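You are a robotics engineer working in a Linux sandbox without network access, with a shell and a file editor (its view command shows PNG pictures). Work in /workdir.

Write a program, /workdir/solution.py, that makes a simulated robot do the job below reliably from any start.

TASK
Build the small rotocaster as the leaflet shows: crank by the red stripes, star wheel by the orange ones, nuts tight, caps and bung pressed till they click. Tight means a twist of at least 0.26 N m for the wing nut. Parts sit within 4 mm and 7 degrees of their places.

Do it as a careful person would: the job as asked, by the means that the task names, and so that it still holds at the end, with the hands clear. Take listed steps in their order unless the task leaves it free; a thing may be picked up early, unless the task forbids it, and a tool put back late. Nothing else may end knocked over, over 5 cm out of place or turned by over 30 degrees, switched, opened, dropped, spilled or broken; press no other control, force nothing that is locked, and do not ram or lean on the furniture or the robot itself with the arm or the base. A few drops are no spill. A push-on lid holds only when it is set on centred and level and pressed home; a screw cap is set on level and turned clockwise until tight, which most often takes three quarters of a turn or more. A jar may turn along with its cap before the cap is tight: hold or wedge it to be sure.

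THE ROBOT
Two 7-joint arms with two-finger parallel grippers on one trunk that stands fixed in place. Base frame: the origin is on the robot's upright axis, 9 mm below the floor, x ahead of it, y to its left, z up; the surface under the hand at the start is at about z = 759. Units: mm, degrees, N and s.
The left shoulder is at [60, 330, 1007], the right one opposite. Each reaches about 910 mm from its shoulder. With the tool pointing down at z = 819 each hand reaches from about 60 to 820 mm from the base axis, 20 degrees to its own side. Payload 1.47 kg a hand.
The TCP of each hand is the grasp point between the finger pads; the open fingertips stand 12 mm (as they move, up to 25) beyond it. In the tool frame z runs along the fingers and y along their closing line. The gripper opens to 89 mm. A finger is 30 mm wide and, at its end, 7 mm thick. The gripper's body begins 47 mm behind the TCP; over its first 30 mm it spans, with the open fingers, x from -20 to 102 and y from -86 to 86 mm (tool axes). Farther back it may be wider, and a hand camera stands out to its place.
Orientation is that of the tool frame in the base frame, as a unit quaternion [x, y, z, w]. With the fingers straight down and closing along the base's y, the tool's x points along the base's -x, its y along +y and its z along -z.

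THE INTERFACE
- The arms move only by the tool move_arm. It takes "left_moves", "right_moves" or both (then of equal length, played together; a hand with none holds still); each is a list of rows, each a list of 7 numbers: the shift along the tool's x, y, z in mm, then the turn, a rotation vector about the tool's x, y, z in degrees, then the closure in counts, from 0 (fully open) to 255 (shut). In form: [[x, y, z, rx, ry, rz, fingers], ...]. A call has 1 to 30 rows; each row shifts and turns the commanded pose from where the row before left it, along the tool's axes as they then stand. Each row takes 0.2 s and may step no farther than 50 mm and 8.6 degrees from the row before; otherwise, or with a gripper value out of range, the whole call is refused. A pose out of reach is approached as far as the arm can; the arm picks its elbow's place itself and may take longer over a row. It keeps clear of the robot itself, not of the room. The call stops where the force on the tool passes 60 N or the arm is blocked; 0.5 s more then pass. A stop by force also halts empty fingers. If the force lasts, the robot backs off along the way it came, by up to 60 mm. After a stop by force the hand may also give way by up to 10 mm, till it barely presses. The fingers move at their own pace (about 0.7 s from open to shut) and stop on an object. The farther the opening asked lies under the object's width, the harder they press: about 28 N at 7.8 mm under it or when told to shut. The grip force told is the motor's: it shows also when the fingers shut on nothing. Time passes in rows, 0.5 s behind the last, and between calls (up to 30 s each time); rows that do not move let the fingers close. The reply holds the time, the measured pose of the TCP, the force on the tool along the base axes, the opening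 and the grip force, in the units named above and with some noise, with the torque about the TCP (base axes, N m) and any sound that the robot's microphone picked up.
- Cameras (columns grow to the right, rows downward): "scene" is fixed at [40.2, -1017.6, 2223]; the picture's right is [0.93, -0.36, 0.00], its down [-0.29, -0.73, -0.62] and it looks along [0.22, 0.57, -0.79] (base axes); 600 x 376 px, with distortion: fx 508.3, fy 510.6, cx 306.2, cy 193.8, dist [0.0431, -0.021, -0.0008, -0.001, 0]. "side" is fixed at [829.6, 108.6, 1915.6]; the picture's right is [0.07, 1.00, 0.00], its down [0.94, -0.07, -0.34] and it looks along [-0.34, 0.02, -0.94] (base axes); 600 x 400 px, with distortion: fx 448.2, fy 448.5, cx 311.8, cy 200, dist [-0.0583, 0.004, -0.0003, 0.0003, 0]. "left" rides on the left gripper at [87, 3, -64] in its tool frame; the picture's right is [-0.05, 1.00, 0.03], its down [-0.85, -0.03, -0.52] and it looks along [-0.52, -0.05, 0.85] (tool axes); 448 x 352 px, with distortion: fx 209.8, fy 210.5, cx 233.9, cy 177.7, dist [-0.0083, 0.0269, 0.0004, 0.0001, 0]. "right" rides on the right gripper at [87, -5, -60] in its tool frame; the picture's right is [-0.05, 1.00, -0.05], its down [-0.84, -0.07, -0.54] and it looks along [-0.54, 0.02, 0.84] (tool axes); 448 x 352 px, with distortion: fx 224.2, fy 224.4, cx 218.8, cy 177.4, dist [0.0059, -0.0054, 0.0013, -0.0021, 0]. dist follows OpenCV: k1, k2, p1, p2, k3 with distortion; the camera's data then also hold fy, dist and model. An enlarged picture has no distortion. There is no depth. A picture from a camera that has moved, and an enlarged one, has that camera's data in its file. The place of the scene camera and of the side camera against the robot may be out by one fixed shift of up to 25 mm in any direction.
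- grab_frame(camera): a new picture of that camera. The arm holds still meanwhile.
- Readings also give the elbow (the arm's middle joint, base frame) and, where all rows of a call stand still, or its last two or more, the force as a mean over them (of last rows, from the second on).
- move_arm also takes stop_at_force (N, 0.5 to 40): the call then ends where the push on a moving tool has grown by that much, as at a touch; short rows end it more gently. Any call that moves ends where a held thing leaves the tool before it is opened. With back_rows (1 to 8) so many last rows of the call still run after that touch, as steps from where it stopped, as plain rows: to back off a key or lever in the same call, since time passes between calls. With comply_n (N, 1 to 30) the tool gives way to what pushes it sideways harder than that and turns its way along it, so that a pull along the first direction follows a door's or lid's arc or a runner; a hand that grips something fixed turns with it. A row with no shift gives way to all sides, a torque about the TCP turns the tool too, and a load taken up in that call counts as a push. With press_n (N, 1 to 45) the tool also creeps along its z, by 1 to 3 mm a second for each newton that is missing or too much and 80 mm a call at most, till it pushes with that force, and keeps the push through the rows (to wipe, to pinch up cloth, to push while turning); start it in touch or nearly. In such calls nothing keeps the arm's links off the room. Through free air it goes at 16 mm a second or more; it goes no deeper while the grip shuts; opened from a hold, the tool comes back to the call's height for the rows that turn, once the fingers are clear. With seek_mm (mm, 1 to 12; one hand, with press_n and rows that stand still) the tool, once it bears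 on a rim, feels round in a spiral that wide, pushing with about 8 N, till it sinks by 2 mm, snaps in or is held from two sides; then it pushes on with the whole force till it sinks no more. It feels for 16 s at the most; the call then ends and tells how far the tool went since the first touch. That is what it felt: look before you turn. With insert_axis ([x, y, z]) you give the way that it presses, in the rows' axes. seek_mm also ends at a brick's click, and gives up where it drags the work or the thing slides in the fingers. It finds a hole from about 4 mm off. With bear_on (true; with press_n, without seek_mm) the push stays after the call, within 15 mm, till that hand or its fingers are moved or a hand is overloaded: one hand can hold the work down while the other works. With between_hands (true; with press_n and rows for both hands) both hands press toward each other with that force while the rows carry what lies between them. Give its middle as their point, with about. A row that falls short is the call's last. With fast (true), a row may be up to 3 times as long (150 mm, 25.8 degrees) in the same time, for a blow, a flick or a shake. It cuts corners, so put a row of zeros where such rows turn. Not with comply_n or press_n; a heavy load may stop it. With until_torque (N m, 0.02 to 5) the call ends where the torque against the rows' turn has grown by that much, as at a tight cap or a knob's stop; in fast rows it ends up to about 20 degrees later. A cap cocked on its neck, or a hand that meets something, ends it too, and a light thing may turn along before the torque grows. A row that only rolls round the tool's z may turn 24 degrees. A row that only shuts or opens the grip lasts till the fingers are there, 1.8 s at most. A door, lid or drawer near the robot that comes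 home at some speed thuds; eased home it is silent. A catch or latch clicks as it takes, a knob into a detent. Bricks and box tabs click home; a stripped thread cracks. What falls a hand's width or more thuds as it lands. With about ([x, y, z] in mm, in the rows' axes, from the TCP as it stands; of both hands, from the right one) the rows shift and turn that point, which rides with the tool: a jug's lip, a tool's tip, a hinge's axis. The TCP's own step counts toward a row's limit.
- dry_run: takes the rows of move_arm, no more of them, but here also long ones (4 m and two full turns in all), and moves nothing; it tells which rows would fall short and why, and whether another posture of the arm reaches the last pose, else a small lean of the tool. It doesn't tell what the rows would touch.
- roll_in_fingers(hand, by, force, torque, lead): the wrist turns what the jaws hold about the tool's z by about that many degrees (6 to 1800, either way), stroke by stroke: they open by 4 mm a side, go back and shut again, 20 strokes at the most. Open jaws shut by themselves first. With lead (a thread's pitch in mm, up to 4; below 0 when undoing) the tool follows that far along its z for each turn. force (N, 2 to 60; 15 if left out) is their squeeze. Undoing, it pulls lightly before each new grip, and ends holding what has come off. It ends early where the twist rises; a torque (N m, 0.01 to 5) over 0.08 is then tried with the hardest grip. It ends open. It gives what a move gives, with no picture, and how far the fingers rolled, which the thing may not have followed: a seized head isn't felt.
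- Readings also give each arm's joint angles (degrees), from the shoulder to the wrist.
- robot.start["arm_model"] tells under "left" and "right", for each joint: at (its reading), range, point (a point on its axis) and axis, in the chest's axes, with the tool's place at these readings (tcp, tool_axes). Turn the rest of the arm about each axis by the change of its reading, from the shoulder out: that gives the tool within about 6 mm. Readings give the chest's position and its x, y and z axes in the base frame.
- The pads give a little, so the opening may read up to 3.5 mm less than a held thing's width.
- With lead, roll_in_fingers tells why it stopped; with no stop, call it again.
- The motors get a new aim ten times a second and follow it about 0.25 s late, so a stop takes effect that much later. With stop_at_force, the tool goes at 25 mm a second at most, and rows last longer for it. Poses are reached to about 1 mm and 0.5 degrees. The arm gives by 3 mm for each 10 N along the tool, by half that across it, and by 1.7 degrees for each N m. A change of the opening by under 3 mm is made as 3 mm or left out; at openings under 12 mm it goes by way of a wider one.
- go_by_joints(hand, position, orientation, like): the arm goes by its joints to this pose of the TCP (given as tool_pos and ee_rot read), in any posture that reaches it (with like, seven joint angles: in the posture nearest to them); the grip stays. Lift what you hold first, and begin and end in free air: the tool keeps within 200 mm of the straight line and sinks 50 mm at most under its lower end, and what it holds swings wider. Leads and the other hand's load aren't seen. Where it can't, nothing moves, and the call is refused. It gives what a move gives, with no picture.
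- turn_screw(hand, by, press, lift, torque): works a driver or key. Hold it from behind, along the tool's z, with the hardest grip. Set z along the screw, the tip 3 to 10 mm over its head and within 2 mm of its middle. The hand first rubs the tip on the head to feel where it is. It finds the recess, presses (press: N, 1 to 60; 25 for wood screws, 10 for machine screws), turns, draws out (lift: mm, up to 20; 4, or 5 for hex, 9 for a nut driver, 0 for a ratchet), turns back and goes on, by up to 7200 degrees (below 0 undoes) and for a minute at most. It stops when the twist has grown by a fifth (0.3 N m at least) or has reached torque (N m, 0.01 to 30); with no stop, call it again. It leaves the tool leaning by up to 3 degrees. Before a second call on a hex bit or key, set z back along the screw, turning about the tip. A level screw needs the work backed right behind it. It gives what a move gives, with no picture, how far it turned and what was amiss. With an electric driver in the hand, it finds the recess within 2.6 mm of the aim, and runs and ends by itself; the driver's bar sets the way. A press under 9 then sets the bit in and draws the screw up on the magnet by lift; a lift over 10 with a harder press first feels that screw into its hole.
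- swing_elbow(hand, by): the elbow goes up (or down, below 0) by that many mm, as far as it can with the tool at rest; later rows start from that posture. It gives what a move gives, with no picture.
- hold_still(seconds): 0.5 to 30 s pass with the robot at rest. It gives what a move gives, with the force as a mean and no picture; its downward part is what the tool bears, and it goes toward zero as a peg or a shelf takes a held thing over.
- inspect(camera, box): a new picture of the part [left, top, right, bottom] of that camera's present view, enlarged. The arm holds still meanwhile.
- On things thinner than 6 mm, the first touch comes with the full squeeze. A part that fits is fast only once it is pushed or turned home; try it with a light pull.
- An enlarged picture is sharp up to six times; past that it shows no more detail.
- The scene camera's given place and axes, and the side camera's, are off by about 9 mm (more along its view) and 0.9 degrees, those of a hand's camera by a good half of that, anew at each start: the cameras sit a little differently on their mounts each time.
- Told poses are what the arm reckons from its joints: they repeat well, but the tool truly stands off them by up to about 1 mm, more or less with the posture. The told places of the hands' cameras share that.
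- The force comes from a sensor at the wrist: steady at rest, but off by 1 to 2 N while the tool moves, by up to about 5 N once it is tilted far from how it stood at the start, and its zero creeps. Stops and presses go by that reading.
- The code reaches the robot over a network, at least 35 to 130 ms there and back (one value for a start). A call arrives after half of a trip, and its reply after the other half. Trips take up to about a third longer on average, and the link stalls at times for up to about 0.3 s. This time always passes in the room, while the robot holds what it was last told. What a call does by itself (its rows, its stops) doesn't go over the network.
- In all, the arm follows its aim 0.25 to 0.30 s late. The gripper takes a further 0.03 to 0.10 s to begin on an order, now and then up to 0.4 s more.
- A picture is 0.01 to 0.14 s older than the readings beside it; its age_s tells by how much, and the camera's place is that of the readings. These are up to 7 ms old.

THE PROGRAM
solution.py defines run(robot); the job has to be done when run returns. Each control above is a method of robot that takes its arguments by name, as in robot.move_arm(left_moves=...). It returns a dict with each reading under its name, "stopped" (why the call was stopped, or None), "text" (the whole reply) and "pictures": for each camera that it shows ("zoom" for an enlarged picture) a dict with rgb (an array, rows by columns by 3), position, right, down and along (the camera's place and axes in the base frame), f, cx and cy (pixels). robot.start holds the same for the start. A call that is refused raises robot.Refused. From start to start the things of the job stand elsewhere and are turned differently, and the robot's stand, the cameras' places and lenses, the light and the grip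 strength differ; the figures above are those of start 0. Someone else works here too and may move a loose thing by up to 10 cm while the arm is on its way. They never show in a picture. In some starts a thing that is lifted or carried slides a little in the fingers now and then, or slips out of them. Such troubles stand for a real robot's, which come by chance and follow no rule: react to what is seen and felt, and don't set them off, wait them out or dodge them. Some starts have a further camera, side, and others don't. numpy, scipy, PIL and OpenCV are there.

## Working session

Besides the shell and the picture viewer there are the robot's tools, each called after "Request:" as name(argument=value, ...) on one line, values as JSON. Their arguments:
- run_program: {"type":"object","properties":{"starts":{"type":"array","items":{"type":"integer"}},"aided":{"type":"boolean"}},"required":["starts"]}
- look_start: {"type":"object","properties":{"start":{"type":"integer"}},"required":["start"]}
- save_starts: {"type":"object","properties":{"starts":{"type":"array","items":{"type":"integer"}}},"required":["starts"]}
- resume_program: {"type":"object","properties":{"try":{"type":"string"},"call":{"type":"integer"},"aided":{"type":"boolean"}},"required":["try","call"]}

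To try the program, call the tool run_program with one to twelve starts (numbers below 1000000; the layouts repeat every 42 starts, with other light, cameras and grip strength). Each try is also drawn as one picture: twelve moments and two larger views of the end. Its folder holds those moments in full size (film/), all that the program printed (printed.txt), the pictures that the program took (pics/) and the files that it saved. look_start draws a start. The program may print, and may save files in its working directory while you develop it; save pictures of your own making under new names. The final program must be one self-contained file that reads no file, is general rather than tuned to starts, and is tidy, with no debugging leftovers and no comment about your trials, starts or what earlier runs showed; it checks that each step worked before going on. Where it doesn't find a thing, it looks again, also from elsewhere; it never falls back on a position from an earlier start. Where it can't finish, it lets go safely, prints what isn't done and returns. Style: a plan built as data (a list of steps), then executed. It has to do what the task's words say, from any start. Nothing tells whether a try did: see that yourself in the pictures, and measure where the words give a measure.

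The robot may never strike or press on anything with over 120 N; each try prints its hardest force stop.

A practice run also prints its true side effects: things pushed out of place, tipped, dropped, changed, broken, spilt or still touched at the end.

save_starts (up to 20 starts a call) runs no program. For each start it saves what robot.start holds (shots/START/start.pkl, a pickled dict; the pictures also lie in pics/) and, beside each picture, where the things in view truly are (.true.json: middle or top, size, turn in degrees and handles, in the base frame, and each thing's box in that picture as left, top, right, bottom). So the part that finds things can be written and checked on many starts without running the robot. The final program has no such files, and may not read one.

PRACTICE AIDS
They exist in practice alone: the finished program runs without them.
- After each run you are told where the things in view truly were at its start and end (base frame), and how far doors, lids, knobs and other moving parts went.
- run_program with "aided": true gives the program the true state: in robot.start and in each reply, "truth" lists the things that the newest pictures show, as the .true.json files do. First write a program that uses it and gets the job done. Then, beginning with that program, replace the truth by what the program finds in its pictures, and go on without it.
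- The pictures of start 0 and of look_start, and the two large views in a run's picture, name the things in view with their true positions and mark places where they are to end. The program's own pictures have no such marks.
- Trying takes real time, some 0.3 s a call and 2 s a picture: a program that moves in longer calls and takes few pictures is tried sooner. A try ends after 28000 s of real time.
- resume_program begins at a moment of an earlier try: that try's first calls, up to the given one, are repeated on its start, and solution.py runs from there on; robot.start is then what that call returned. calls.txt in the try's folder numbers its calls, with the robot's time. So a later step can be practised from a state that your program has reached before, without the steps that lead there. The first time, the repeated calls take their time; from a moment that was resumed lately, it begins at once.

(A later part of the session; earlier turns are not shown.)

View /tmp/s.png

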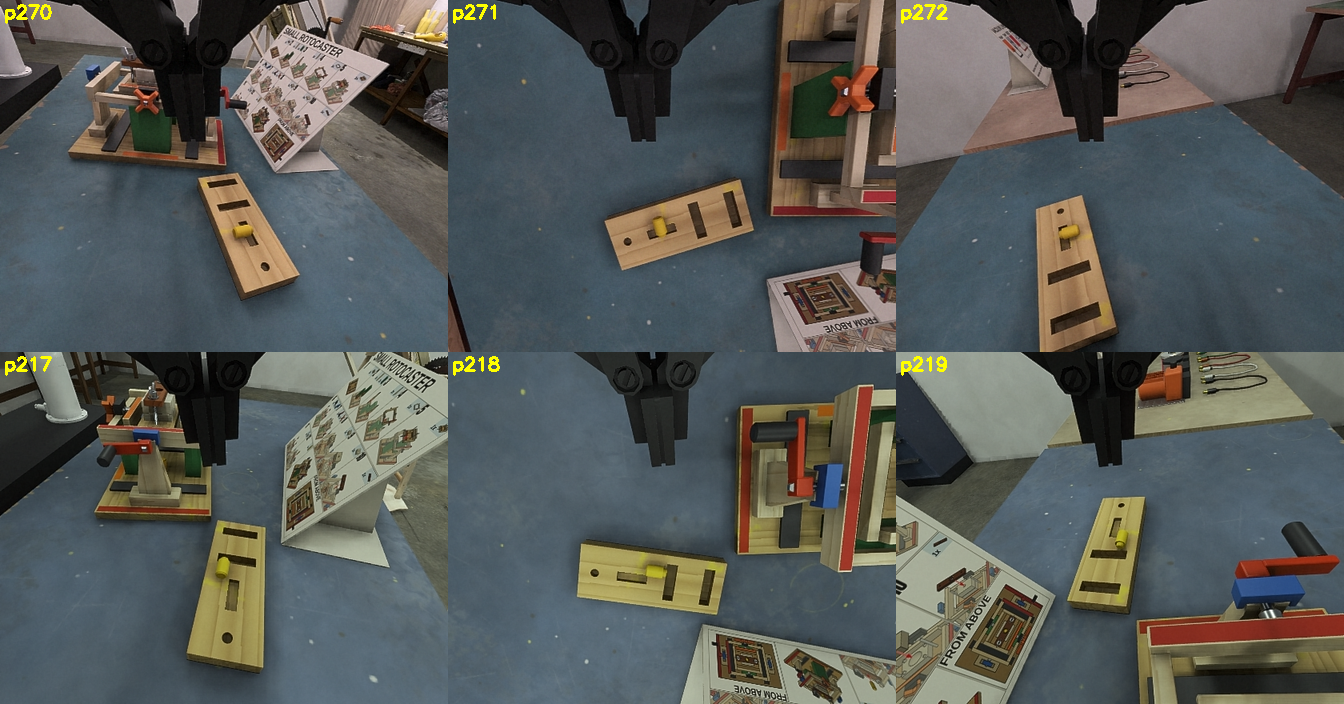

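```bash
cd /workdir && cat src/e_bench.py src/g_planning.py
```

```text
# ---------------------------------------------------------------------------
# The bench: what stands on it, and how to get about without touching it
# ---------------------------------------------------------------------------

CELL, CORNER, CELLS = 5, np.array([-100, -1000]), (280, 400)
USUAL_TABLE = 750
FOREARM = 110  # the room that the forearm needs round its axis
SLIDE = 30  # how far a load may slide down in the fingers unnoticed


def cells(points):
    return tuple(np.clip((points[:, :2] - CORNER) / CELL + 0.5, 0, np.array(CELLS) - 1).astype(int).T)


def cell_points(z):
    return np.dstack([*(np.indices(CELLS) * CELL + CORNER[:, None, None]), np.full(CELLS, z)])


@functools.lru_cache(maxsize=None)
def hand_points(gap):
    """Points at most 45 mm apart throughout the hand."""
    return np.vstack([list(itertools.product(*[np.linspace(a, b, int((b - a) / 45) + 2) for a, b in extents.T]))
                      for extents in hand_boxes(gap)])


class Thing:
    def __init__(self, name, shape, T):
        self.name, self.shape, self.pose = name, shape, T
        self.astray = False  # it has left its pose, and must be searched for
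        self.examined = False  # its pose was worked out from several sides
        self.fast = False  # it was heard or felt to be fast in its place
        self.host, self.place = None, None  # what it is built onto, and where it belongs within that

    @property
    def middle(self):
        return carry(self.pose, self.shape.middle)

    @property
    def corners(self):
        return carry(self.pose, self.shape.vertices)


def footprint(thing, margin=0):
    """The cells under a thing's corners, as pixels of a map."""
    return np.array(cells(thing.corners + margin * unit((thing.corners - thing.middle) * [1, 1, 0]))[::-1]).T


class Obstacles:
    """The table, the robot's trunk and some things, as they stand at one moment."""

    def __init__(self, things, table):
        self.things, self.table = things, table
        self.points = np.vstack([np.zeros((1, 3))] + [carry(thing.pose, thing.shape.skin) for thing in things])

    def heights(self):
        heights = np.full(CELLS, self.table + (0 if self.things else 200), np.float32)
        heights[cell_points(0)[..., 0] < 110] = 1080
        np.maximum.at(heights, cells(self.points), self.points[:, 2])
        return cv2.dilate(heights, cv2.getStructuringElement(cv2.MORPH_ELLIPSE, (13, 13)))

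    def clearance(self, T, gap):
        """How far the hand at T keeps from everything, up to 12 mm."""
        boxes = hand_boxes(gap)
        corners = carry(T, box_corners(boxes))
        room = min(corners[:, 2].min() - self.table, 12)
        if room > 0:
            near = ((self.points > corners.min(0) - room) & (self.points < corners.max(0) + room)).all(1)
            room = min(room, box_distance(boxes, carry(inverse(T), self.points[near])))
        for thing in self.things:
            near = np.linalg.norm(corners - thing.middle, axis=1) < thing.shape.radius + room
            if room > 0 and near.any():
                room = min(room, thing.shape.outside(carry(inverse(thing.pose), corners[near])))
        return room

    def under_forearm(self, arm, T):
        """How far the things beneath stand up into the forearm's way, with the tool at T."""
        apart = self.points[self.points[:, 2] > self.table + 40][::3, None] - arm.forearm(T)
        chords = FOREARM ** 2 - (apart[..., :2] ** 2).sum(-1)
        return (apart[..., 2][chords > 0] + np.sqrt(chords[chords > 0])).max(initial=0)

    def rise(self, arm, T, points):
        """How far the tool must rise from T for these points of its frame, and the forearm, to pass over everything."""
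        points = carry(T, points)
        return max((self.heights[cells(points)] - points[:, 2]).max() + 22, self.under_forearm(arm, T))


class Bench:
    def __init__(self, robot):
        self.arms = [Arm(robot, side) for side in ("left", "right")]
        self.active, self.doubted, self.shapes = None, False, {}
        self.venture, self.mishaps = [], []  # the tool pose now aimed at, and those at which something went wrong
        self.latest = None  # the step that was done last
        self.letdowns = []  # the points at which a part seemed to lie, but didn't
        self.forget()

    def forget(self):
        """Drops all that was learnt from pictures."""
        self.things, self.placed, self.scale, self.leaflet_size = [], {}, 1.0, 1.0
        self.table, self.bare = USUAL_TABLE, np.zeros(CELLS, np.float32)
        for arm in self.arms:
            arm.adopt(arm.told_mount, np.zeros(7))

    def shape(self, name):
        scale = self.leaflet_size if name == "leaflet" else self.scale
        if (name, scale) not in self.shapes:
            self.shapes[name, scale] = Shape(SOLIDS[name], scale)
        return self.shapes[name, scale]

    def sized(self, T):
        """A pose within the nominal kit, for the kit at hand."""
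        return pose(T[:3, 3] * self.scale, T[:3, :3])

    def add(self, name, T):
        self.things.append(Thing(name, self.shape(name), T))
        return self.things[-1]

    def named(self, name):
        return [thing for thing in self.present() if thing.name == name]

    def present(self, *left_out):
        return [thing for thing in self.things if thing not in left_out and not thing.astray]

    def screens(self, *left_out):
        return [(thing.shape, thing.pose) for thing in self.present(*left_out)]

    def obstacles(self, *left_out):
        return Obstacles(self.present(*left_out), self.table)

    def table_outline(self):
        bare = cv2.erode(np.uint8(self.bare > 0.5), np.ones((3, 3))) > 0
        return cv2.convexHull(np.float32(cell_points(0)[bare][:, :2]))

    def shun_venture(self):
        """Makes the tool pose last aimed at less likely to be chosen again."""
        self.mishaps, self.venture = self.mishaps + self.venture, []

    def shift(self, thing, T):
        """Notes that a thing, with all that is built on it, is at T."""
        for rider in self.things:
            if rider.host is thing:
                self.shift(rider, T @ inverse(thing.pose) @ rider.pose)
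        thing.pose = pose(T[:3, 3], turn(rotvec(T)))

    def bulk(self, arm, slide=0):
        """Points throughout the hand and its load, in the tool frame."""
        points = [hand_points(0), hand_points(int(max(arm.gap, arm.wanted_gap)))]
        if arm.load:
            load = carry(arm.hold, arm.load.shape.skin[::3])
            points += [load, load + Z * slide, load - arm.aim[2, :3] * slide]
        return np.vstack(points)

    def over(self, arm, T, least, slide=0):
        """T, raised by at least so much, and till the hand and its load are above everything."""
        return arm.within_reach(shifted(T, Z * max(self.obstacles(arm.load).rise(arm, T, self.bulk(arm, slide)), least)))

    def route(self, arm, T, obstacles):
        """Poses that lead over everything on the way from where the hand is, and down to T."""
        path, points = arm.way_to(T), self.bulk(arm, SLIDE)
        lifts = np.array([max(obstacles.rise(arm, P, points) + 15, 0) for P in path])
        lifts = np.minimum(np.maximum.accumulate(lifts), np.maximum.accumulate(lifts[::-1])[::-1])
        path = [arm.within_reach(shifted(P, Z * lift)) for P, lift in zip(path, lifts)]
        return [shifted(P, Z * max(obstacles.rise(arm, P, points), 0)) for P in path] + [T]

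    def swing(self, arm, T, obstacles):
        """Goes to T by the joints, if their plain way there is short and clear; True if it did."""
        if arm.posture(T) is None:
            return False
        tools, points = np.array(arm.way_to(T)), self.bulk(arm, SLIDE)
        track, line = tools[:, :3, 3], np.linspace(arm.aim[:3, 3], T[:3, 3], len(tools))
        return (np.linalg.norm(track - line, axis=1).max() < 170 and track[:, 2].min() > line[:, 2].min() - 35
                and all(obstacles.rise(arm, P, points) < 10 for P in tools) and arm.rejoin(T))

    def travel(self, arm, T):
        """Takes the hand to T, a pose with free air above it, once the other arm is out of the way.

        Long stretches are gone by the joints, which keeps the elbow up.
        """
        if self.active not in (None, arm):
            self.park(self.active)
        self.active, obstacles, raised = arm, self.obstacles(arm.load), self.over(arm, arm.aim, 0, SLIDE)
        if np.linalg.norm((raised - arm.aim)[:3, 3]) > 5 or not arm.load and abs(arm.gap - arm.wanted_gap) > 5:
            arm.move(raised)
        path = self.route(arm, T, obstacles)
        while path:
            gone = next((n for n in range(len(path), 4, -1) if self.swing(arm, path[n - 1], obstacles)), 0)
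            if not gone and not arm.move(*path[:5]) and len(path) <= 5:
                raise Trouble(f"the {arm.side} arm was held up on its way")
            del path[:gone or 5]

    def park(self, arm):
        self.travel(arm, arm.parking)
        self.active = None
# ---------------------------------------------------------------------------
# Choosing the arm and the grip
# ---------------------------------------------------------------------------

# A point between the pads, the closing line, the width there, how far the fingertips may go past
# the point, and how much worse this grip is than the best.
Grip = collections.namedtuple("Grip", "point axis width deepest cost", defaults=(0,))
CAP_GRIPS = [Grip((0, 0, 11), X, 38.6, 8), Grip((0, 0, 14), Y, 14.2, 5.5, 1)]
MOULD_GRIPS = [Grip((0, 0, 16), Y, 53.8, 11), Grip((0, 0, 16), X, 69.8, 11, 1)]
GRIPS = {
    "peg": [Grip((0, 0, 38), Y, 14, 14), Grip((0, 0, 23.6), Z, 47.2, 3.5, 6)],
    "rest": [Grip((0, 0, 102), Y, 36, 20), Grip((0, 0, 100), X, 80, 20, 4)],
    "upright": [Grip((0, 0, 125), Y, 15, 20), Grip((0, 0, 134), X, 28, 8, 2),
                Grip((0, 0, 30), X, 60, 5.5, 5), Grip((0, 0, 95), X, 46.5, 5.5, 12)],
    "outer frame": [grip for a, b in itertools.product((1, -1), repeat=2) for grip in (
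        Grip((106.5 * a, 38 * b, 17), X, 14.2, 14), Grip((36 * a, 78.1 * b, 8), Y, 14, 5.5, 3))],
    "inner frame": [Grip((x, y, 17), Y, 12.1, 14) for x in (-27, 27) for y in (-52.15, 52.15)],
    "blue cap": CAP_GRIPS, "black cap": CAP_GRIPS,
    "crank": [Grip((35, -52, 0), Y, 17.8, 5.5), Grip((7.8, 0, 0), X, 15.6, 5.5, 2)],
    "star wheel": [Grip((0, 0, 17), X, 42.4, 36), Grip((0, 0, 13), Y, 14, 14, 1)],
    "lower mould": MOULD_GRIPS, "upper mould": MOULD_GRIPS,
    "batten": [Grip((0, 0, 5.5), Y, 32, 3.5), Grip((28, 0, 5.5), Y, 32, 3.5, 3)],
    "wing nut": [Grip((0, 0, 16), Y, 3.2, 3.5), Grip((0, 1.5, 12), X, 37.4, 3.5, 6)],
    "bung": [Grip((0, 0, 18), Y, 18, 8), Grip((0, 0, 10.6), Z, 31.2, 5.5, 6)],
}
DEPTHS, SIDE_SHIFTS = (36, 20, 14, 11, 8, 5.5, 3.5, 1.5), (0, -6, 6, -11, 11)
MOST_LEAN, MOST_COST, RELAY_COST = 62, 45, 15
HOP = 6  # how far over the table a part may be let go when the fingers touch down first

# hold is the part's pose in the tool frame; start and goal are its poses before and after.
Transfer = collections.namedtuple("Transfer", "cost arm hold width start goal")
# The level stretch that a part comes in by, from its goal, and whether it must be held by its first
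# grip, with the tool on its axis.
Arrival = collections.namedtuple("Arrival", "back coaxial", defaults=(0 * Z, False))


def alike(thing, T):
    """All poses in which the thing looks as it does at T."""
    middle = thing.shape.middle
    return [T @ pose(middle - R @ middle, R) for R in KINDS[thing.name].symmetry]


def lean_cost(T):
    """Leaning is bad, the more so with the camera low; pads that slope can't be trusted."""
    camera, slope, along = np.moveaxis(T[..., 2, :3], -1, 0)
    lean = np.degrees(np.arccos(np.clip(-along, -1, 1)))
    cost = (lean / 18) ** 2 + 4 * np.minimum(camera, 0) ** 2 + 40 * slope ** 2
    return np.where(lean < MOST_LEAN, cost, np.inf)


def reach_cost(obstacles, arm, T, points):
    """How awkward it is for the arm to come down to T from where these points of the tool clear everything."""
    slack = np.inf
    for P in (T, shifted(T, Z * max(obstacles.rise(arm, T, points), 50))):
        joints = arm.posture(P)
        if joints is None:
            return np.inf
        slack = min(slack, arm.slack(joints))
    return np.inf if obstacles.under_forearm(arm, T) else 0.2 * max(20 - slack, 0) + 3 * max(5 - slack, 0)


def room_cost(obstacles, T, width, back=0 * Z):
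    """How tight it is for the hand at T, shut and a little open, coming from above and then from `back`."""
    room = obstacles.clearance(T, width)
    for offset in (0 * Z, back + 12 * Z, back + 35 * Z, back + 80 * Z) + (back,) * bool(back.any()):
        if room > 1.2:
            room = min(room, obstacles.clearance(shifted(T, offset), min(width + 6, FULL_GAP)))
    return max(4 - room, 0) if room > 1.2 else np.inf


def mishap_cost(bench, T):
    """Tool poses at which things keep going wrong are shunned."""
    mishaps = sum((np.abs(twist_between(T, U)) < [20, 20, 20, 17, 17, 17]).all() for U in bench.mishaps)
    return min(2 * mishaps ** 2, 18)


def easiest(bench, poses, gap, *touched):
    """The arm, and that one of the tool poses, which it reaches best without touching other things."""
    obstacles, best = bench.obstacles(*touched), (np.inf, None, None)
    for T, arm in itertools.product(sorted(poses, key=lean_cost), bench.arms):
        cost = lean_cost(T) + mishap_cost(bench, T) + (arm is not bench.active)
        if cost < best[0]:
            cost += reach_cost(obstacles, arm, T, hand_points(0))
        if cost < best[0]:
            best = min(best, (cost + room_cost(obstacles, T, gap), arm, T), key=lambda entry: entry[0])
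    if best[1] is None:
        raise Trouble("neither hand can get there")
    bench.venture = [best[2]]
    return best[1:]


def seats(bench, grip, R):
    """(cost, tool pose within the part) for each way to seat the pads at a grip; the best comes first."""
    point, reach = np.array(grip.point) * bench.scale, tip_reach(grip.width * bench.scale)
    return sorted(((0.15 * abs(aside) + 3 * np.log(grip.deepest / depth + 1) - 2,
                    pose(point + R @ [aside, 0, depth * bench.scale - reach], R))
                   for depth in DEPTHS if depth <= grip.deepest for aside in SIDE_SHIFTS), key=lambda seat: seat[0])


def orientations(grip):
    """The ways in which the tool may point at a grip, as rotations within the part."""
    for side, tilt in itertools.product((1, -1), np.arange(0, 360, 7.5)):
        y, z = side * grip.axis, turn(grip.axis * tilt) @ (X if grip.axis[2] else -Z)
        yield np.column_stack([np.cross(y, z), y, z])


def free_spots(bench, thing):
    """Roomy places on the table: a handy one for each arm, and two that both may reach."""
    free = np.uint8(bench.bare > 0.5)
    for other in bench.things:
        if other is not thing:
            paint(free, footprint(other), 0)
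    room = cv2.distanceTransform(free, cv2.DIST_L2, 5) * CELL - 0.9 * thing.shape.radius
    points = cell_points(bench.table)
    stretch = [np.abs(np.linalg.norm((points - arm.shoulder)[..., :2], axis=-1) - 450) for arm in bench.arms]
    spots, taken = [], room < 5
    for awkward in (np.maximum(*stretch),) * 2 + tuple(stretch):
        worth = np.minimum(room, 70) - np.maximum(awkward - 60, 0) / 3 - np.linalg.norm(points - thing.middle, axis=-1) / 30
        if not taken.all():
            spots.append(points[~taken][worth[~taken].argmax()])
            taken = taken | (np.linalg.norm(points - spots[-1], axis=-1) < 60)
    return spots


def lying(thing, spots, up):
    """Poses in which the thing can be set down at the spots with this axis up."""
    shape = thing.shape
    return [pose(spot - R @ shape.middle * [1, 1, 0] - Z * (shape.vertices @ R[2]).min(), R)
            for spot in spots for R in attitudes(up, KINDS[thing.name].symmetry, 45)]


def drops(thing, T):
    """The poses in which the thing may be let go so as to end at T; a fallen nut rights itself from a tilt."""
    tilts = (-28, 28) if thing.name == "wing nut" and thing.pose[2, 2] < 0.5 < T[2, 2] else (0,)
    return [shifted(T @ pose(R=turn(X * tilt)), Z * (HOP + 0.4 * abs(tilt))) for tilt in tilts]


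def route_cost(route):
    return sum(transfer.cost + RELAY_COST for transfer in route) - RELAY_COST if route else np.inf


class Planner:
    """Finds ways to move one thing while all else stands still."""

    def __init__(self, bench, thing):
        self.bench, self.thing, self.obstacles, self.known = bench, thing, bench.obstacles(thing), {}
        self.itself = Obstacles([Thing(thing.name, thing.shape, np.eye(4))], -np.inf)
        self.can_take = bool(self.transfer([thing.pose], [thing.pose], Arrival(), np.inf, bench.arms))

    def recall(self, function, *arguments):
        key = (function, *[np.int32(a * 100 + 1e6 + 0.3).tobytes() if isinstance(a, np.ndarray) else a for a in arguments])
            self.known[key] = function(*arguments)

    def reach(self, arm, T):
        points = np.vstack([hand_points(40), Z * 25 - T[2, :3] * np.ptp(self.thing.shape.vertices[:, 2])])
        return reach_cost(self.obstacles, arm, T, points) + mishap_cost(self.bench, T)

    def best_end(self, arm, poses, grasp, seat, width, back, worst):
        """(cost, pose) for that one of the part's poses at which the arm holds it best."""
        best, leans = (np.inf, None), lean_cost(poses @ grasp)
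        for i in np.argsort(leans.round(2), kind="stable"):
            cost = leans[i]
            if cost < worst:
                cost += max(self.recall(self.reach, arm, shifted(poses[i] @ grasp, back * k)) for k in (0, 1))
            if cost < worst:
                cost += self.recall(room_cost, self.obstacles, poses[i] @ seat, width, back)
            if cost < worst:
                best, worst = (cost, poses[i]), cost - 1 - (len(poses) > 8) * 2
        return best

    def transfer(self, starts, goals, arrival, worst, arms):
        """The best way to bring the thing with one grip from one of the starts to one of the goals, or None."""
        ends = [np.array([U for T in poses for U in alike(self.thing, T)]) for poses in (starts, goals)]
        order, worst, best = np.argsort([len(poses) for poses in ends]), min(worst, MOST_COST), None
        options = [([lean_cost(poses @ pose(R=R)).min() for poses in ends] + [grip.cost], grip, R)
                   for grip in GRIPS[self.thing.name][:1 if arrival.coaxial else None] for R in orientations(grip)]
        for least, grip, R in sorted(options, key=lambda option: sum(option[0])):
            width = grip.width * self.bench.scale
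            ways = seats(self.bench, grip, R) if sum(least) < worst and width < FULL_GAP - 2 else []
            if arrival.coaxial:
                ways = [(cost, seat) for cost, seat in ways if np.abs(seat[:2, 2:]).max() < 0.01]
            for (seat_cost, seat), arm in itertools.product(ways, arms):
                costs, chosen = least + [seat_cost + 0.4 * (arm is not self.bench.active)], [None, None]
                if sum(costs) >= worst or self.recall(self.itself.clearance, seat, width + 3) < 1:
                    continue
                for i in order:
                    if sum(costs) < worst:
                        costs[i], chosen[i] = self.best_end(
                            arm, ends[i], ways[0][1], seat, width, arrival.back * i, worst - sum(costs) + costs[i])
                if sum(costs) < worst:
                    worst, best = sum(costs) - 0.3, Transfer(sum(costs), arm, inverse(seat), width, *chosen)
        return best

    def route(self, goals, arrival, legs, worst=np.inf):
        """Up to so many transfers that bring the thing to a goal, by way of the table; [] if there are none."""
        kind, arms = KINDS[self.thing.name], self.bench.arms
        direct = self.transfer([self.thing.pose], goals, arrival, worst, arms)
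        best, worst = ([direct], direct.cost) if direct else ([], worst)
        usual = any(T[2, :3] @ up > 0.95 for T in alike(self.thing, self.thing.pose) for up in kind.ups)
        for up, arm in itertools.product(kind.ups + kind.odd_ups * (not usual), arms):
            if legs == 1 or worst < RELAY_COST + 3:
                break
            stops = lying(self.thing, self.recall(free_spots, self.bench, self.thing), up)
            last = stops and self.transfer(stops, goals, arrival, worst - RELAY_COST, [arm])
            if last:
                seat = inverse(last.hold)
                stops = [U for T in stops for U in drops(self.thing, T) if self.best_end(
                    arm, np.array(alike(self.thing, T)), seat, seat, last.width, 0 * Z, last.cost + 3)[0] < np.inf]
                first = stops and self.route(stops, Arrival(), legs - 1, worst - RELAY_COST - last.cost)
                if first:
                    best, worst = first + [last], route_cost(first + [last])
        return best
```

```bash
cd /workdir && cat src/h_handling.py
```

```text
# ---------------------------------------------------------------------------
# Taking, carrying and putting in
# ---------------------------------------------------------------------------

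SEEN, CLEARLY_SEEN = 0.5, 0.7
OVERSHOOT = 8  # a part that goes this far beyond its place has missed it
LIGHT_PULL = 1.5  # N
LOOK_ALIKES = {"lower mould": "upper mould"}
# Where a part is tried, one after the other: mm along the line of sight and across it.
PECKS = [(0, 0), (0, 0), (1, 0), (-1, 0), (0, 0.9), (0, -0.9), (2, 0), (-2, 0), (1, 1), (-1, -1), (1, -1), (-1, 1)]


def sight(bench, arm, thing, spread, slack):
    """Fits a thing to a fresh close picture; returns its pose and how well the picture bears that out."""
    view = arm.look(np.vstack([thing.corners + offset for offset in slack * np.array([X, -X, Y, -Y])]), 1.1)
    if thing not in bench.placed.values() and not view.shows(view.project(thing.middle), 20):
        return thing.pose, SEEN
    screens = bench.screens(thing)
    T = fit(thing.shape, thing.pose, [view], spread, screens, slack)
    score = support(thing.shape, T, [view], screens)
    for twin in bench.named(LOOK_ALIKES.get(thing.name)) if not thing.host else ():
        if support(twin.shape, T, [view], screens) > max(score, SEEN):
            T, twin.pose = twin.pose, T
            return T, CLEARLY_SEEN
    return T, max(score, 1.35 * merit(thing.shape, T, [view], screens))


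def fit_in_hand(bench, arm, view, starts=()):
    """Finds how the load sits between the pads; False if it can't be made out.

    Where it no longer sits as it did, the starts, each a (slide down, swing) pair, are tried as well.
    """
    thing, tool, screens = arm.load, view.carrier, bench.screens(arm.load)
    pads = tool @ pose(Z * (tip_reach(arm.gap) - 6))
    thing.pose = tool @ arm.hold
    within, plain = inverse(pads) @ thing.pose, exposure(view, thing.shape, thing.pose, screens)

    def trial(slide, swing, spread, slack):
        T = nudged(pads, [0, 0, -slide, *tool[:3, 1] * swing]) @ within
        T = fit(thing.shape, T, [view], spread, screens, slack, tool[:3, :3], pads[:3, 3])
        moved, borne = twist_between(pads, T @ inverse(within)), support(thing.shape, T, [view], screens)
        oddness = (0.03 * (max(moved[2], 0) + np.log1p(np.linalg.norm(moved[:3]))) + 0.003 * np.linalg.norm(moved[3:])
                   + 0.004 * slack + 0.3 * max(plain - exposure(view, thing.shape, T, screens), 0))
        hidden = concealed(view, thing.shape, T, screens)
        accounted = 0.7 * explained(view, thing.shape, T, hidden) + 0.3 * explained(view, thing.shape, T, hidden, thing.pose)
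        return (borne * accounted ** 0.5 - oddness if borne > SEEN else -1), T

    trials = [trial(0, 0, [0.8, 0.5, 0.4, 0.2, 0.5, 0.2], 2)]
    for slide, swing in starts:
        if max(score for score, _ in trials) < (0.85 if slide < 10 and not swing else 0.7):
            trials.append(trial(slide, swing, [0.9 + slide / 8, 0.5, 2.5, 0.4, 4.5, 0.4], 6.5))
    score, T = max(trials, key=lambda entry: entry[0])
    if score > 0:
        thing.pose, arm.hold = T, inverse(tool) @ T
    return score > 0


def check_hold(bench, arm):
    corners = carry(arm.tool @ arm.hold, arm.load.shape.vertices)
    view = arm.look(np.vstack([corners, corners - 15 * Z]), 1.3)
    return fit_in_hand(bench, arm, view, itertools.product(range(0, 45, 5), (0, -12, 12, -25, 25)))


def opening(bench, T, width):
    """The widest useful gap with which the hand has room on its way down to T."""
    obstacles = bench.obstacles()

    def worth(gap):
        room = min(obstacles.clearance(shifted(T, Z * up), gap) for up in (0, 15, 35))
        return room + 0.01 * gap if room > 0.5 else -gap

    return max((min(width + extra, FULL_GAP) for extra in (20, 14, 9, 6)), key=worth)


def withdraw(bench, arm):
    arm.move(shifted(arm.aim, Z * 20), stride=8)
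    arm.move(arm.within_reach(shifted(arm.aim, Z * 20)), bench.over(arm, arm.aim, 35))


def take(bench, thing, transfer):
    """Grips a thing; False if it turns out to lie so that the transfer must be planned anew."""
    arm, grasp = transfer.arm, transfer.start @ inverse(transfer.hold)
    bench.venture = [grasp]
    arm.set_gap(transfer.width + 30)
    bench.travel(arm, bench.over(arm, grasp, 50))
    T, score = sight(bench, arm, thing, on_table(4), 7)
    if score < (SEEN if thing.examined else CLEARLY_SEEN):
        if score > 0.8 * SEEN and not thing.examined and examine(bench, thing) > CREDIBLE:
            return False
        thing.astray = True
        raise Trouble(f"the {thing.name} isn't where it was")
    moved = np.abs(carry(T, thing.shape.vertices) - thing.corners).max()
    grasp, thing.pose = T @ inverse(thing.pose) @ grasp, T
    if moved > 6 or bench.obstacles(thing).clearance(grasp, min(transfer.width + 6, FULL_GAP)) < 0.3:
        return False
    arm.set_gap(opening(bench, grasp, transfer.width))
    fingertips = carry(grasp, box_corners(hand_boxes(transfer.width)[:2]))[:, 2].min()
    arm.settle(shifted(grasp, Z * (thing.corners[:, 2].max() + 8 - fingertips)), Z * 20, -Z)
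    arm.tare()
    if arm.advance(-Z, arm.aim[2, 3] - grasp[2, 3], 5, 3):
        if arm.tool[2, 3] - grasp[2, 3] > 2.5:
            raise Trouble(f"the fingers met something on their way round the {thing.name}")
        arm.move(shifted(arm.aim, Z * (1 + tip_reach(transfer.width) - tip_reach(arm.gap))))
    arm.grip(0)
    if not max(transfer.width - 4.5, 1.5) < arm.gap < transfer.width + 2:
        thing.astray, thing.examined = arm.gap < 1.5, False
        arm.grip(opening(bench, arm.tool, max(arm.gap, transfer.width)))
        raise Trouble(f"the fingers missed the {thing.name}")
    arm.hold = shifted(transfer.hold, carry(inverse(arm.tool), grasp[:3, 3]) * [1, 0, 1])
    arm.load, arm.held_gap = thing, arm.gap
    bench.venture = [transfer.goal @ inverse(transfer.hold)]
    return True


def draw_out(arm, way, depth):
    """Draws the load back out of its place, unless a light pull shows that it is fast there."""
    start = arm.aim
    arm.move(shifted(start, -4 * way), stride=2)
    arm.load.fast = arm.force @ way > LIGHT_PULL
    arm.move(start if arm.load.fast else shifted(start, -way * (depth + 5)), stride=4)


def let_go(bench, arm):
    thing, arm.load = arm.load, None
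    thing.pose, thing.examined = arm.tool @ arm.hold, False
    arm.grip(opening(bench, arm.tool, arm.gap + 1))
    withdraw(bench, arm)


def set_down(bench, arm, T):
    """Sets the load down on the table, in the pose T or below it."""
    thing = arm.load
    bench.travel(arm, bench.over(arm, T @ inverse(arm.hold), 25, SLIDE))
    sure = check_hold(bench, arm)
    poised = shifted(T @ inverse(arm.hold), Z * 6)
    arm.move(bench.over(arm, poised, 15))
    arm.advance(-Z, arm.aim[2, 3] - poised[2, 3], 3)
    arm.advance(-Z, HOP + 12, 2.5, 1.2)
    let_go(bench, arm)
    thing.pose = shifted(T, (thing.pose - T)[:3, 3] * [1, 1, 0])
    thing.pose[2, 3] += bench.table - thing.corners[:, 2].min()
    thing.astray = not sure


def put_aside(bench, arm):
    """Sets the load down at a free spot, however it sits in the hand."""
    thing, kind, seat = arm.load, KINDS[arm.load.name], inverse(arm.hold)
    planner, spots = Planner(bench, thing), free_spots(bench, thing)
    for hop, up in itertools.product((HOP, 3 * HOP), kind.ups + kind.odd_ups):
        poses = [shifted(U, Z * hop) for T in lying(thing, spots, up) for U in alike(thing, T)]
        cost, T = planner.best_end(arm, np.reshape(poses, (-1, 4, 4)), seat, seat, arm.gap, 0 * Z, MOST_COST)
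        if cost < np.inf:
            return set_down(bench, arm, T)
    raise Trouble(f"there is no room to set the {thing.name} down")


def arrival_for(bench, step):
    back = bench.placed[step.host].pose[:3, :3] @ step.way * [-1, -1, 0] * (step.depth + 8) * (step.way[2] == 0)
    return Arrival(back, step.part == "wing nut")


def best_route(bench, step, parts, goal):
    """That one of the parts which is easiest to bring to the goal, and the transfers that do it."""
    planners, route, thing = [Planner(bench, part) for part in parts], [], None
    for legs, good_enough in ((1, 0), (2, 30), (3, 1000), (4, 1000)):
        for planner in planners if route_cost(route) > good_enough else ():
            better = planner.can_take and planner.route([goal], arrival_for(bench, step), legs, route_cost(route))
            route, thing = (better, planner.thing) if better else (route, thing)
    if not route:
        for part in parts:
            part.astray = True
        raise Trouble(f"no {step.part} lies so that it can be taken")
    return thing, route


def goal_of(bench, step):
    return bench.placed[step.host].pose @ bench.sized(step.at)


def misfits_at(bench, step):
    """The parts that were put in at the step's place, but don't sit right."""
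    return [part for part in bench.named(step.part) if not part.host and part.place is not None
            and np.linalg.norm((part.pose - goal_of(bench, step))[:3, 3]) < 25]


def fetch(bench, step):
    """Gets the step's part into a hand, gripped so that it can be put in; returns that transfer."""
    host = bench.placed[step.host]
    for _ in range(8):
        loose, misfits = [part for part in bench.named(step.part) if not part.host], misfits_at(bench, step)
        thing, route = best_route(bench, step, misfits or loose, goal_of(bench, step))
        arm = route[0].arm
        if take(bench, thing, route[0]):
            if misfits and step.finish != "set":
                draw_out(arm, host.pose[:3, :3] @ step.way, step.depth)
            if not thing.fast:
                arm.move(shifted(arm.aim, Z * 30), stride=10)
            if thing.fast or len(route) == 1:
                return route[0]
            set_down(bench, arm, route[0].goal)
            bench.shun_venture()
    raise Trouble(f"no good grip on the {step.part} was found")


def find_host(bench, arm, host):
    """Finds just where the host stands; a poor sighting will do only if the whole build was looked at lately."""
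    board, start = bench.placed["board"], arm.aim
    wary, board.examined = not board.examined, False
    least = SEEN * (1.15 if wary else 0.8)
    T, score = sight(bench, arm, host, on_table(3, 1), 8)
    if score < least:
        arm.move(bench.over(arm, shifted(start, start[:3, 0] * 35), 55))
        T, score = max((T, score), sight(bench, arm, host, on_table(3, 1), 8), key=lambda entry: entry[1])
        arm.move(start)
    if score >= least:
        bench.shift(host, T)
    displaced = host.host and (np.abs(offset_from_place(host, host.host.pose)) > np.repeat([6, 3], 3)).any()
    if score < least or wary and displaced:
        bench.doubted = True
        raise Trouble(f"the {host.name} isn't where it was")


def host_in(bench, view, host, place):
    """The host's pose as the view shows it, truest near this place within it."""
    tilt = np.clip(12 / host.shape.radius, 0.05, 0.3)
    return fit(host.shape, host.pose, [view], [1, 1, 0.5, tilt, tilt, 0.3], bench.screens(host), 3,
               pivot=(host.pose @ place)[:3, 3])


def line_up(bench, arm, step, place, starts):
    """Looks at the load and its host together; returns the tool pose that puts the one in its place."""
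    host, skin = bench.placed[step.host], arm.load.shape.skin
    ahead = carry(place, skin) @ step.way
    leading = skin[ahead > ahead.max() - 28]
    mouth = carry(host.pose @ shifted(place, -step.way * step.depth), leading)
    around = mouth.mean(0) + 25 * np.vstack([np.eye(3), -np.eye(3)])
    view = arm.look(np.vstack([carry(arm.tool @ arm.hold, leading), mouth, around]), 1.5)
    if not fit_in_hand(bench, arm, view, starts) and starts:
        raise Trouble(f"the {arm.load.name} has shifted in the fingers")
    return host_in(bench, view, host, place) @ place @ inverse(arm.hold)


def feel_in(arm, home, way, force):
    """Eases the load along `way` toward the tool pose `home`; returns how far short of that it ends."""
    def short():
        return (home - arm.tool)[:3, 3] @ way

    before = np.inf
    for _ in range(8):
        touched = arm.advance(way, max(short(), -1) + 3, 3, 1.5)
        before = min(before, short())
        if touched or way[2] > -0.5:
            arm.press(way, force)
            if before - short() < 0.6 or short() < 0.5:
                break
            before = short()
        elif short() < -OVERSHOOT:
            break
        arm.ease(way)
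    return short()


def insert(bench, step, transfer):
    """Brings the load into its place, and keeps hold of it; returns that place, within the host."""
    arm, host, thing = transfer.arm, bench.placed[step.host], transfer.arm.load
    place, depth, finish = inverse(host.pose) @ transfer.goal, step.depth * bench.scale, FINISHES[step.finish]
    proud = max(finish.proud, min(depth / 4, 3.5))

    def poised():
        return host.pose @ shifted(place, -step.way * (depth + 5)) @ inverse(arm.hold)

    bench.travel(arm, bench.over(arm, poised(), 25, SLIDE))
    if not check_hold(bench, arm):
        raise Trouble(f"the {thing.name} can't be made out in the hand")
    find_host(bench, arm, host)
    way, home = host.pose[:3, :3] @ step.way, host.pose @ place @ inverse(arm.hold)
    if arm.posture(poised()) is None or bench.obstacles(thing).clearance(shifted(home, Z), arm.gap) < 0.1:
        raise Trouble(f"the {thing.name} has shifted too far in the fingers")
    arm.move(bench.over(arm, poised(), 15))
    arm.move(shifted(poised(), Z * (arm.aim - poised())[2, 3]))
    if all(arm.advance(-Z, (arm.aim - poised())[2, 3], 4) for _ in range(2)):
        raise Trouble(f"the {thing.name} met something on its way down")
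    for hand in bench.arms:
        hand.heard = ""
    arm.tare()
    for along, across in PECKS:
        home = line_up(bench, arm, step, place, [(0, 0), (5, 0)])
        aside = unit(np.cross(way, thing.middle - (arm.tool @ arm.mount)[:3, 3]))
        home = shifted(home, along * np.cross(aside, way) + across * aside)
        arm.settle(shifted(home, -way * (depth + 3)), arm.hold[:3, 3], way)
        short = feel_in(arm, home, way, finish.nudge)
        if short < -OVERSHOOT:
            break
        arm.ease(way)
        if short < proud:
            miss = twist_between(line_up(bench, arm, step, place, []) @ arm.hold, thing.pose)
            if -miss[:3] @ way < proud + 1.5:
                return place
        arm.move(shifted(arm.aim, -way * (depth + 5 - min(short, depth))), stride=4)
    bench.doubted = True
    raise Trouble(f"the {thing.name} won't go in")


def put_in(bench, step):
    transfer = fetch(bench, step)
    thing = transfer.arm.load
    if not thing.fast:
        thing.place = insert(bench, step, transfer)
    thing.host, bench.placed[step.label] = bench.placed[step.host], thing
```

```bash
cd /workdir && cat src/hh_finishing.py src/i_plan.py
```

```text
# ---------------------------------------------------------------------------
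# Making parts fast, and checking them
# ---------------------------------------------------------------------------

TIGHT = 0.26  # N m
PITCH, STUD_END = 1.0, 9  # the studs' thread, and how far they stand over the batten
JUST_CLEAR = 1.2  # how far over the batten a nut is run down to
WINGS_FREE = 50  # the opening at which the fingers pass round a nut's wings


def offset_from_place(thing, host_pose):
    """How a thing is shifted and turned off its place, in the host's axes; a round one's place turns with it."""
    within = inverse(host_pose) @ thing.pose
    if thing.name in ("wing nut", "bung", "peg"):
        thing.place = pose(thing.place[:3, 3], turn(Z * heading(within[:3, 0])))
    return min((twist_between(thing.place, T) for T in alike(thing, within)), key=np.linalg.norm)


def check(bench, step, proud=0):
    """Looks whether the part sits in its place, or at most `proud` mm short of it, and notes where it is."""
    thing, host = bench.placed[step.label], bench.placed[step.host]

    def measure(host_pose):
        shift, tilt = offset_from_place(thing, host_pose).reshape(2, 3)
        excused = step.way * np.clip(shift @ step.way, -proud, 0)
        return excused, shift - excused, np.linalg.norm(tilt)

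    view, screens = bench.active.look(thing.corners, 1.8), bench.screens(thing)
    spread = np.repeat([1.5, min(80 / thing.shape.radius, 2)], 3)
    excused = measure(host.pose)[0]
    starts = host.pose @ shifted(thing.place, excused), thing.pose
    fits = [fit(thing.shape, T, [view], spread, screens, 5) for T in starts]
    borne = [support(thing.shape, T, [view], screens) for T in fits]
    thing.pose = fits[int(borne[1] > borne[0] + 0.15)]
    excused, shift, tilt = measure(host_in(bench, view, host, thing.place))
    if max(borne) < SEEN or np.linalg.norm(shift) > 4 or tilt > 5:
        if thing.fast:
            thing.pose = starts[0]
            return
        seen = examine(bench, thing) > CREDIBLE
        excused, shift, tilt = measure(host.pose)
        if not seen or np.linalg.norm(shift) > 5 or tilt > 6.5:
            thing.host, thing.astray, bench.doubted = None, not seen, True
            del bench.placed[step.label]
            raise Trouble(f"the {thing.name} doesn't sit in its place")
    play = np.array(step.play)
    thing.pose = host.pose @ shifted(thing.place, excused + np.clip(shift, -play, play))


def release(bench, step, proud=0):
    if bench.active.load:
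        let_go(bench, bench.active)
        check(bench, step, proud)


def press_home(bench, step):
    """Presses on the part with the shut fingers till it clicks."""
    thing = bench.placed[step.label]
    thing.fast |= any("snap" in arm.heard for arm in bench.arms)
    release(bench, step, 0 if thing.fast else FINISHES[step.finish].proud)
    if thing.fast:
        return
    top, poses = carry(thing.pose, Z * thing.shape.vertices[:, 2].max()), []
    for yaw, lean, axis in itertools.product(range(0, 360, 90), (0, -10, 10, -20, 20), (X, Y)):
        R = tool_axes(heading(thing.pose[:3, 0]) + yaw) @ turn(axis * lean)
        tip = [*-np.sign(R[2, :2].round(2)) * (14, 6), tip_reach(0)]
        poses.append(pose(top - R @ tip, R))
    arm, T = easiest(bench, poses, 0, thing)
    arm.set_gap(0)
    bench.travel(arm, bench.over(arm, T, 20))
    arm.grip(0)
    arm.settle(shifted(T, Z * 8), Z * 20, -Z)
    arm.tare()
    arm.advance(-Z, 13, 4, 1.5)
    for force, rock in [(12, 0), (20, 0), (28, 0), (36, 0), (45, 0), (45, 1.5), (45, 3), (53, 0)]:
        if "snap" not in arm.heard:
            arm.press(-Z, force, [shifted(arm.yielded(-Z), rock * aside) for aside in (X, Y, -X, -Y, 0 * Z)])
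    arm.ease(-Z)
    arm.move(shifted(arm.aim, Z * 15), stride=5)
    arm.set_gap(60)
    withdraw(bench, arm)
    thing.fast = "snap" in arm.heard
    check(bench, step)
    if not thing.fast:
        bench.placed.pop(step.label).host = None
        raise Trouble(f"the {thing.name} didn't click")


def nut_height(nut):
    """How far the nut stands above the batten."""
    return (nut.pose - nut.host.pose @ nut.place)[2, 3]


def at_wings(bench, nut, yaw):
    """The tool's pose for holding the nut's wings, turned about as the yaw says."""
    wings = heading(nut.pose[:3, 0])
    return pose(nut.pose[:3, 3] + Z * (13 * bench.scale + tip_reach(3)), tool_axes(yaw + wrap(2 * (wings - yaw)) / 2))


def shut_on_wings(arm):
    arm.tare()
    arm.grip(0)
    if not 1.5 < arm.gap < 5.5:
        raise Trouble("the fingers missed the nut's wings")


def open_from_wings(arm):
    arm.move(arm.tool, stride=3)
    arm.grip(WINGS_FREE)


@contextlib.contextmanager
def holding_nut(bench, step):
    """Has a hand hold the step's nut on its stud, and let go of it afterward."""
    arm, nut = bench.active, bench.placed[step.label]
    if not arm.load:
        arm, T = easiest(bench, [at_wings(bench, nut, yaw) for yaw in (0, 180)], WINGS_FREE, nut)
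        arm.set_gap(WINGS_FREE)
        bench.travel(arm, bench.over(arm, T, 35))
        find_host(bench, arm, nut.host)
        check(bench, step, STUD_END)
        T = at_wings(bench, nut, heading(T[:3, 0]))
        arm.settle(shifted(T, Z * 12), Z * 25, -Z)
        if arm.advance(-Z, 12, 5):
            raise Trouble("the fingers met something on their way round the nut")
    try:
        if not arm.load:
            shut_on_wings(arm)
        arm.load = None
        yield nut
    finally:
        open_from_wings(arm)
    withdraw(bench, arm)
    check(bench, step, STUD_END)


def twist(bench, nut, by, pace, **options):
    """Turns the nut clockwise, leaning on it lightly, stroke by stroke; True if that was stopped."""
    arm, sense = bench.active, np.sign(by)
    while by * sense > 2:
        room = arm.room_to_roll(sense)
        if room < min(abs(by), 15):
            open_from_wings(arm)
            T = at_wings(bench, nut, heading(arm.tool[:3, 0]))
            arm.move(*[shifted(T, Z) @ pose(R=turn(-Z * sense * back)) for back in (0, 90, 180)])
            arm.move(T @ pose(R=turn(Z * 180)))
            shut_on_wings(arm)
            room += 180
        stroke, centre = min(abs(by), room, 28 * pace), nut.pose[:3, 3]
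        turns = np.linspace(0, sense * stroke, int(np.ceil(stroke / pace)) + 1)[1:]
        stopped = arm.press(-Z, 4, [pose(centre, turn(-Z * a)) @ shifted(arm.aim, -centre) for a in turns], 2, **options)
        sunk = sense * (room - arm.room_to_roll(sense)) * PITCH / 360
        nut.pose, by = pose(centre - Z * sunk, turn(Z * heading(arm.tool[:3, 0]))), by - turns[-1]
        if stopped:
            return True
    return False


def screw_down(bench, step, torque=-np.inf, back_off=0):
    """Runs the nut down till it is just clear of the batten, and then on till it resists with this torque."""
    with holding_nut(bench, step) as nut:
        arm, gently = bench.active, True
        for _ in range(3):
            if nut_height(nut) > JUST_CLEAR + 1:
                twist(bench, nut, 360 * (nut_height(nut) - JUST_CLEAR) / PITCH, 8, until_torque=0.25)
        if nut_height(nut) > JUST_CLEAR + 2.5:
            raise Trouble("the nut doesn't run down its stud")
        for count in itertools.count():
            if arm.twist >= torque:
                break
            if count > 90 or nut_height(nut) < -3:
                raise Trouble("the nut doesn't get tight")
            stopped = twist(bench, nut, 4.5, 1.2) if gently else twist(bench, nut, 36, 3, until_torque=0.15)
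            gently = stopped or arm.twist > 0.08
        nut.fast |= torque > TIGHT
        twist(bench, nut, -back_off, 8)


# How a part is made fast, how hard it is nudged into its place before, and how proud of that it may stand then.
# One nut alone tips the batten: so the first is only run down, and the second backed off from its first touch,
# before they are tightened in turn.
Finish = collections.namedtuple("Finish", "action nudge proud")
FINISHES = {"set": Finish(release, 7, 2), "push": Finish(release, 7, 2.5),
            "click": Finish(press_home, 6, 3.8), "plug": Finish(press_home, 8, 7),
            "run down": Finish(screw_down, 4, 8),
            "touch down": Finish(functools.partial(screw_down, torque=0.45 * TIGHT, back_off=80), 4, 8),
            "tighten": Finish(functools.partial(screw_down, torque=1.5 * TIGHT), 4, 8)}
# ---------------------------------------------------------------------------
# The build, in the leaflet's order
# ---------------------------------------------------------------------------

# A part goes to the pose `at` within its host. It goes in along `way` (in the host's axes), and first
# meets the host `depth` mm short of its place. `finish` tells how it is made fast, and `play` how far
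# it is free to shift in its place along the host's axes.
Step = collections.namedtuple("Step", "label part host at depth finish play way", defaults=("set", (0.5, 0.5, 0), -Z))
ACROSS = turn(Z * 90)
ALONG_X, ALONG_Y, LOOSE = (3, 0.5, 0), (0.5, 3, 0), (1.5, 1.5, 0)
ATTEMPTS = 7


def make_plan(upright_cap, frame_cap):
    first_nut = Step("first wing nut", "wing nut", "inner frame", pose((50.2, 0, 59.6)), 9, "run down", LOOSE)
    second_nut = Step("second wing nut", "wing nut", "inner frame", pose((-50.2, 0, 59.6)), 9, "touch down", LOOSE)
    return [
        Step("peg", "peg", "board", pose((22, 0, 7)), 14),
        Step("orange-side rest", "rest", "board", pose((0, -68.1, 9)), 12),
        Step("plain-side rest", "rest", "board", pose((0, 68.1, 9)), 12),
        Step("red-side upright", "upright", "board", pose((130.1, 0, 9), ACROSS), 34),
        Step("plain-side upright", "upright", "board", pose((-130.1, 0, 9), ACROSS), 34),
        Step("outer frame", "outer frame", "board", pose((0, 0, 127.8)), 12, "set", ALONG_X),
        Step("inner frame", "inner frame", "outer frame", pose(), 12, "set", ALONG_Y),
        Step("red-side upright's cap", upright_cap, "red-side upright", pose((0, 0, 134.5)), 7.5, "click", ALONG_Y),
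        Step("plain-side upright's cap", upright_cap, "plain-side upright", pose((0, 0, 134.5)), 7.5, "click", ALONG_Y),
        Step("orange-side frame cap", frame_cap, "outer frame", pose((0, -78.1, 14.8)), 8, "click", ALONG_Y),
        Step("plain-side frame cap", frame_cap, "outer frame", pose((0, 78.1, 14.8)), 8, "click", ALONG_Y),
        Step("crank", "crank", "outer frame", pose((143, 0, 18)), 18, "push", ALONG_X, -X),
        Step("star wheel", "star wheel", "inner frame", pose((0, -98, 18)), 18, "push", ALONG_Y, Y),
        Step("lower mould", "lower mould", "inner frame", pose((0, 0, 6)), 8),
        Step("upper mould", "upper mould", "lower mould", pose((0, 0, 21.8)), 6),
        Step("batten", "batten", "inner frame", pose((0, 0, 49.6)), 19),
        first_nut,
        second_nut,
        first_nut._replace(finish="tighten"),
        second_nut._replace(finish="tighten"),
        first_nut._replace(finish="tighten"),
        Step("bung", "bung", "upper mould", pose((0, 0, 23.8)), 11, "plug"),
    ]


def recover(bench):
    """After trouble, brings the working hand into free air, empty."""
    arm = bench.active
    if arm:
        withdraw(bench, arm)
        if arm.load:
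            put_aside(bench, arm)


def catch_up(bench, step):
    """Finds again whatever is no longer where it was."""
    if bench.doubted:
        find_build(bench)
        bench.doubted = False
        if bench.latest and bench.latest.label == step.host and not misfits_at(bench, step):
            check(bench, bench.latest)
    for thing in [thing for thing in bench.things if thing.astray]:
        bench.things.remove(thing)
        bench.letdowns.append(thing.middle)
        search(bench, thing.name, near=thing.middle)
    if step.label not in bench.placed and all(part.host for part in bench.named(step.part)):
        search(bench, step.part)


def carry_out(bench, step):
    """Does one step, trying afresh after trouble; True if it is done."""
    for attempt in range(ATTEMPTS):
        try:
            if attempt:
                recover(bench)
            if step.host not in bench.placed and not carry_out(bench, bench.latest):
                break
            catch_up(bench, step)
            if step.label not in bench.placed:
                put_in(bench, step)
            FINISHES[step.finish].action(bench, step)
            bench.latest = step
            return True
        except Trouble as trouble:
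            print(f"{step.label}: {trouble}")
            bench.shun_venture()
    return False


def stand_back(bench):
    """Leaves the hands empty and out of the way; a load that can't be put aside is set down on the spot."""
    for last_try in (False, False, True):
        arm = bench.active
        with contextlib.suppress(Trouble):
            if arm and arm.load and last_try:
                arm.advance(-Z, arm.aim[2, 3] - bench.table, 3)
                let_go(bench, arm)
            if arm:
                recover(bench)
                bench.park(arm)


def run(robot):
    bench, undone = Bench(robot), None
    try:
        survey(bench)
        undone = make_plan(*read_leaflet(bench))
        while undone and carry_out(bench, undone[0]):
            del undone[0]
    except Trouble as trouble:
        print(trouble)
    stand_back(bench)
    if undone is None:
        print("Not done: nothing is built.")
    else:
        print("Not done: " + ", ".join(dict.fromkeys(step.label for step in undone)) if undone else "The rotocaster is built.")
```

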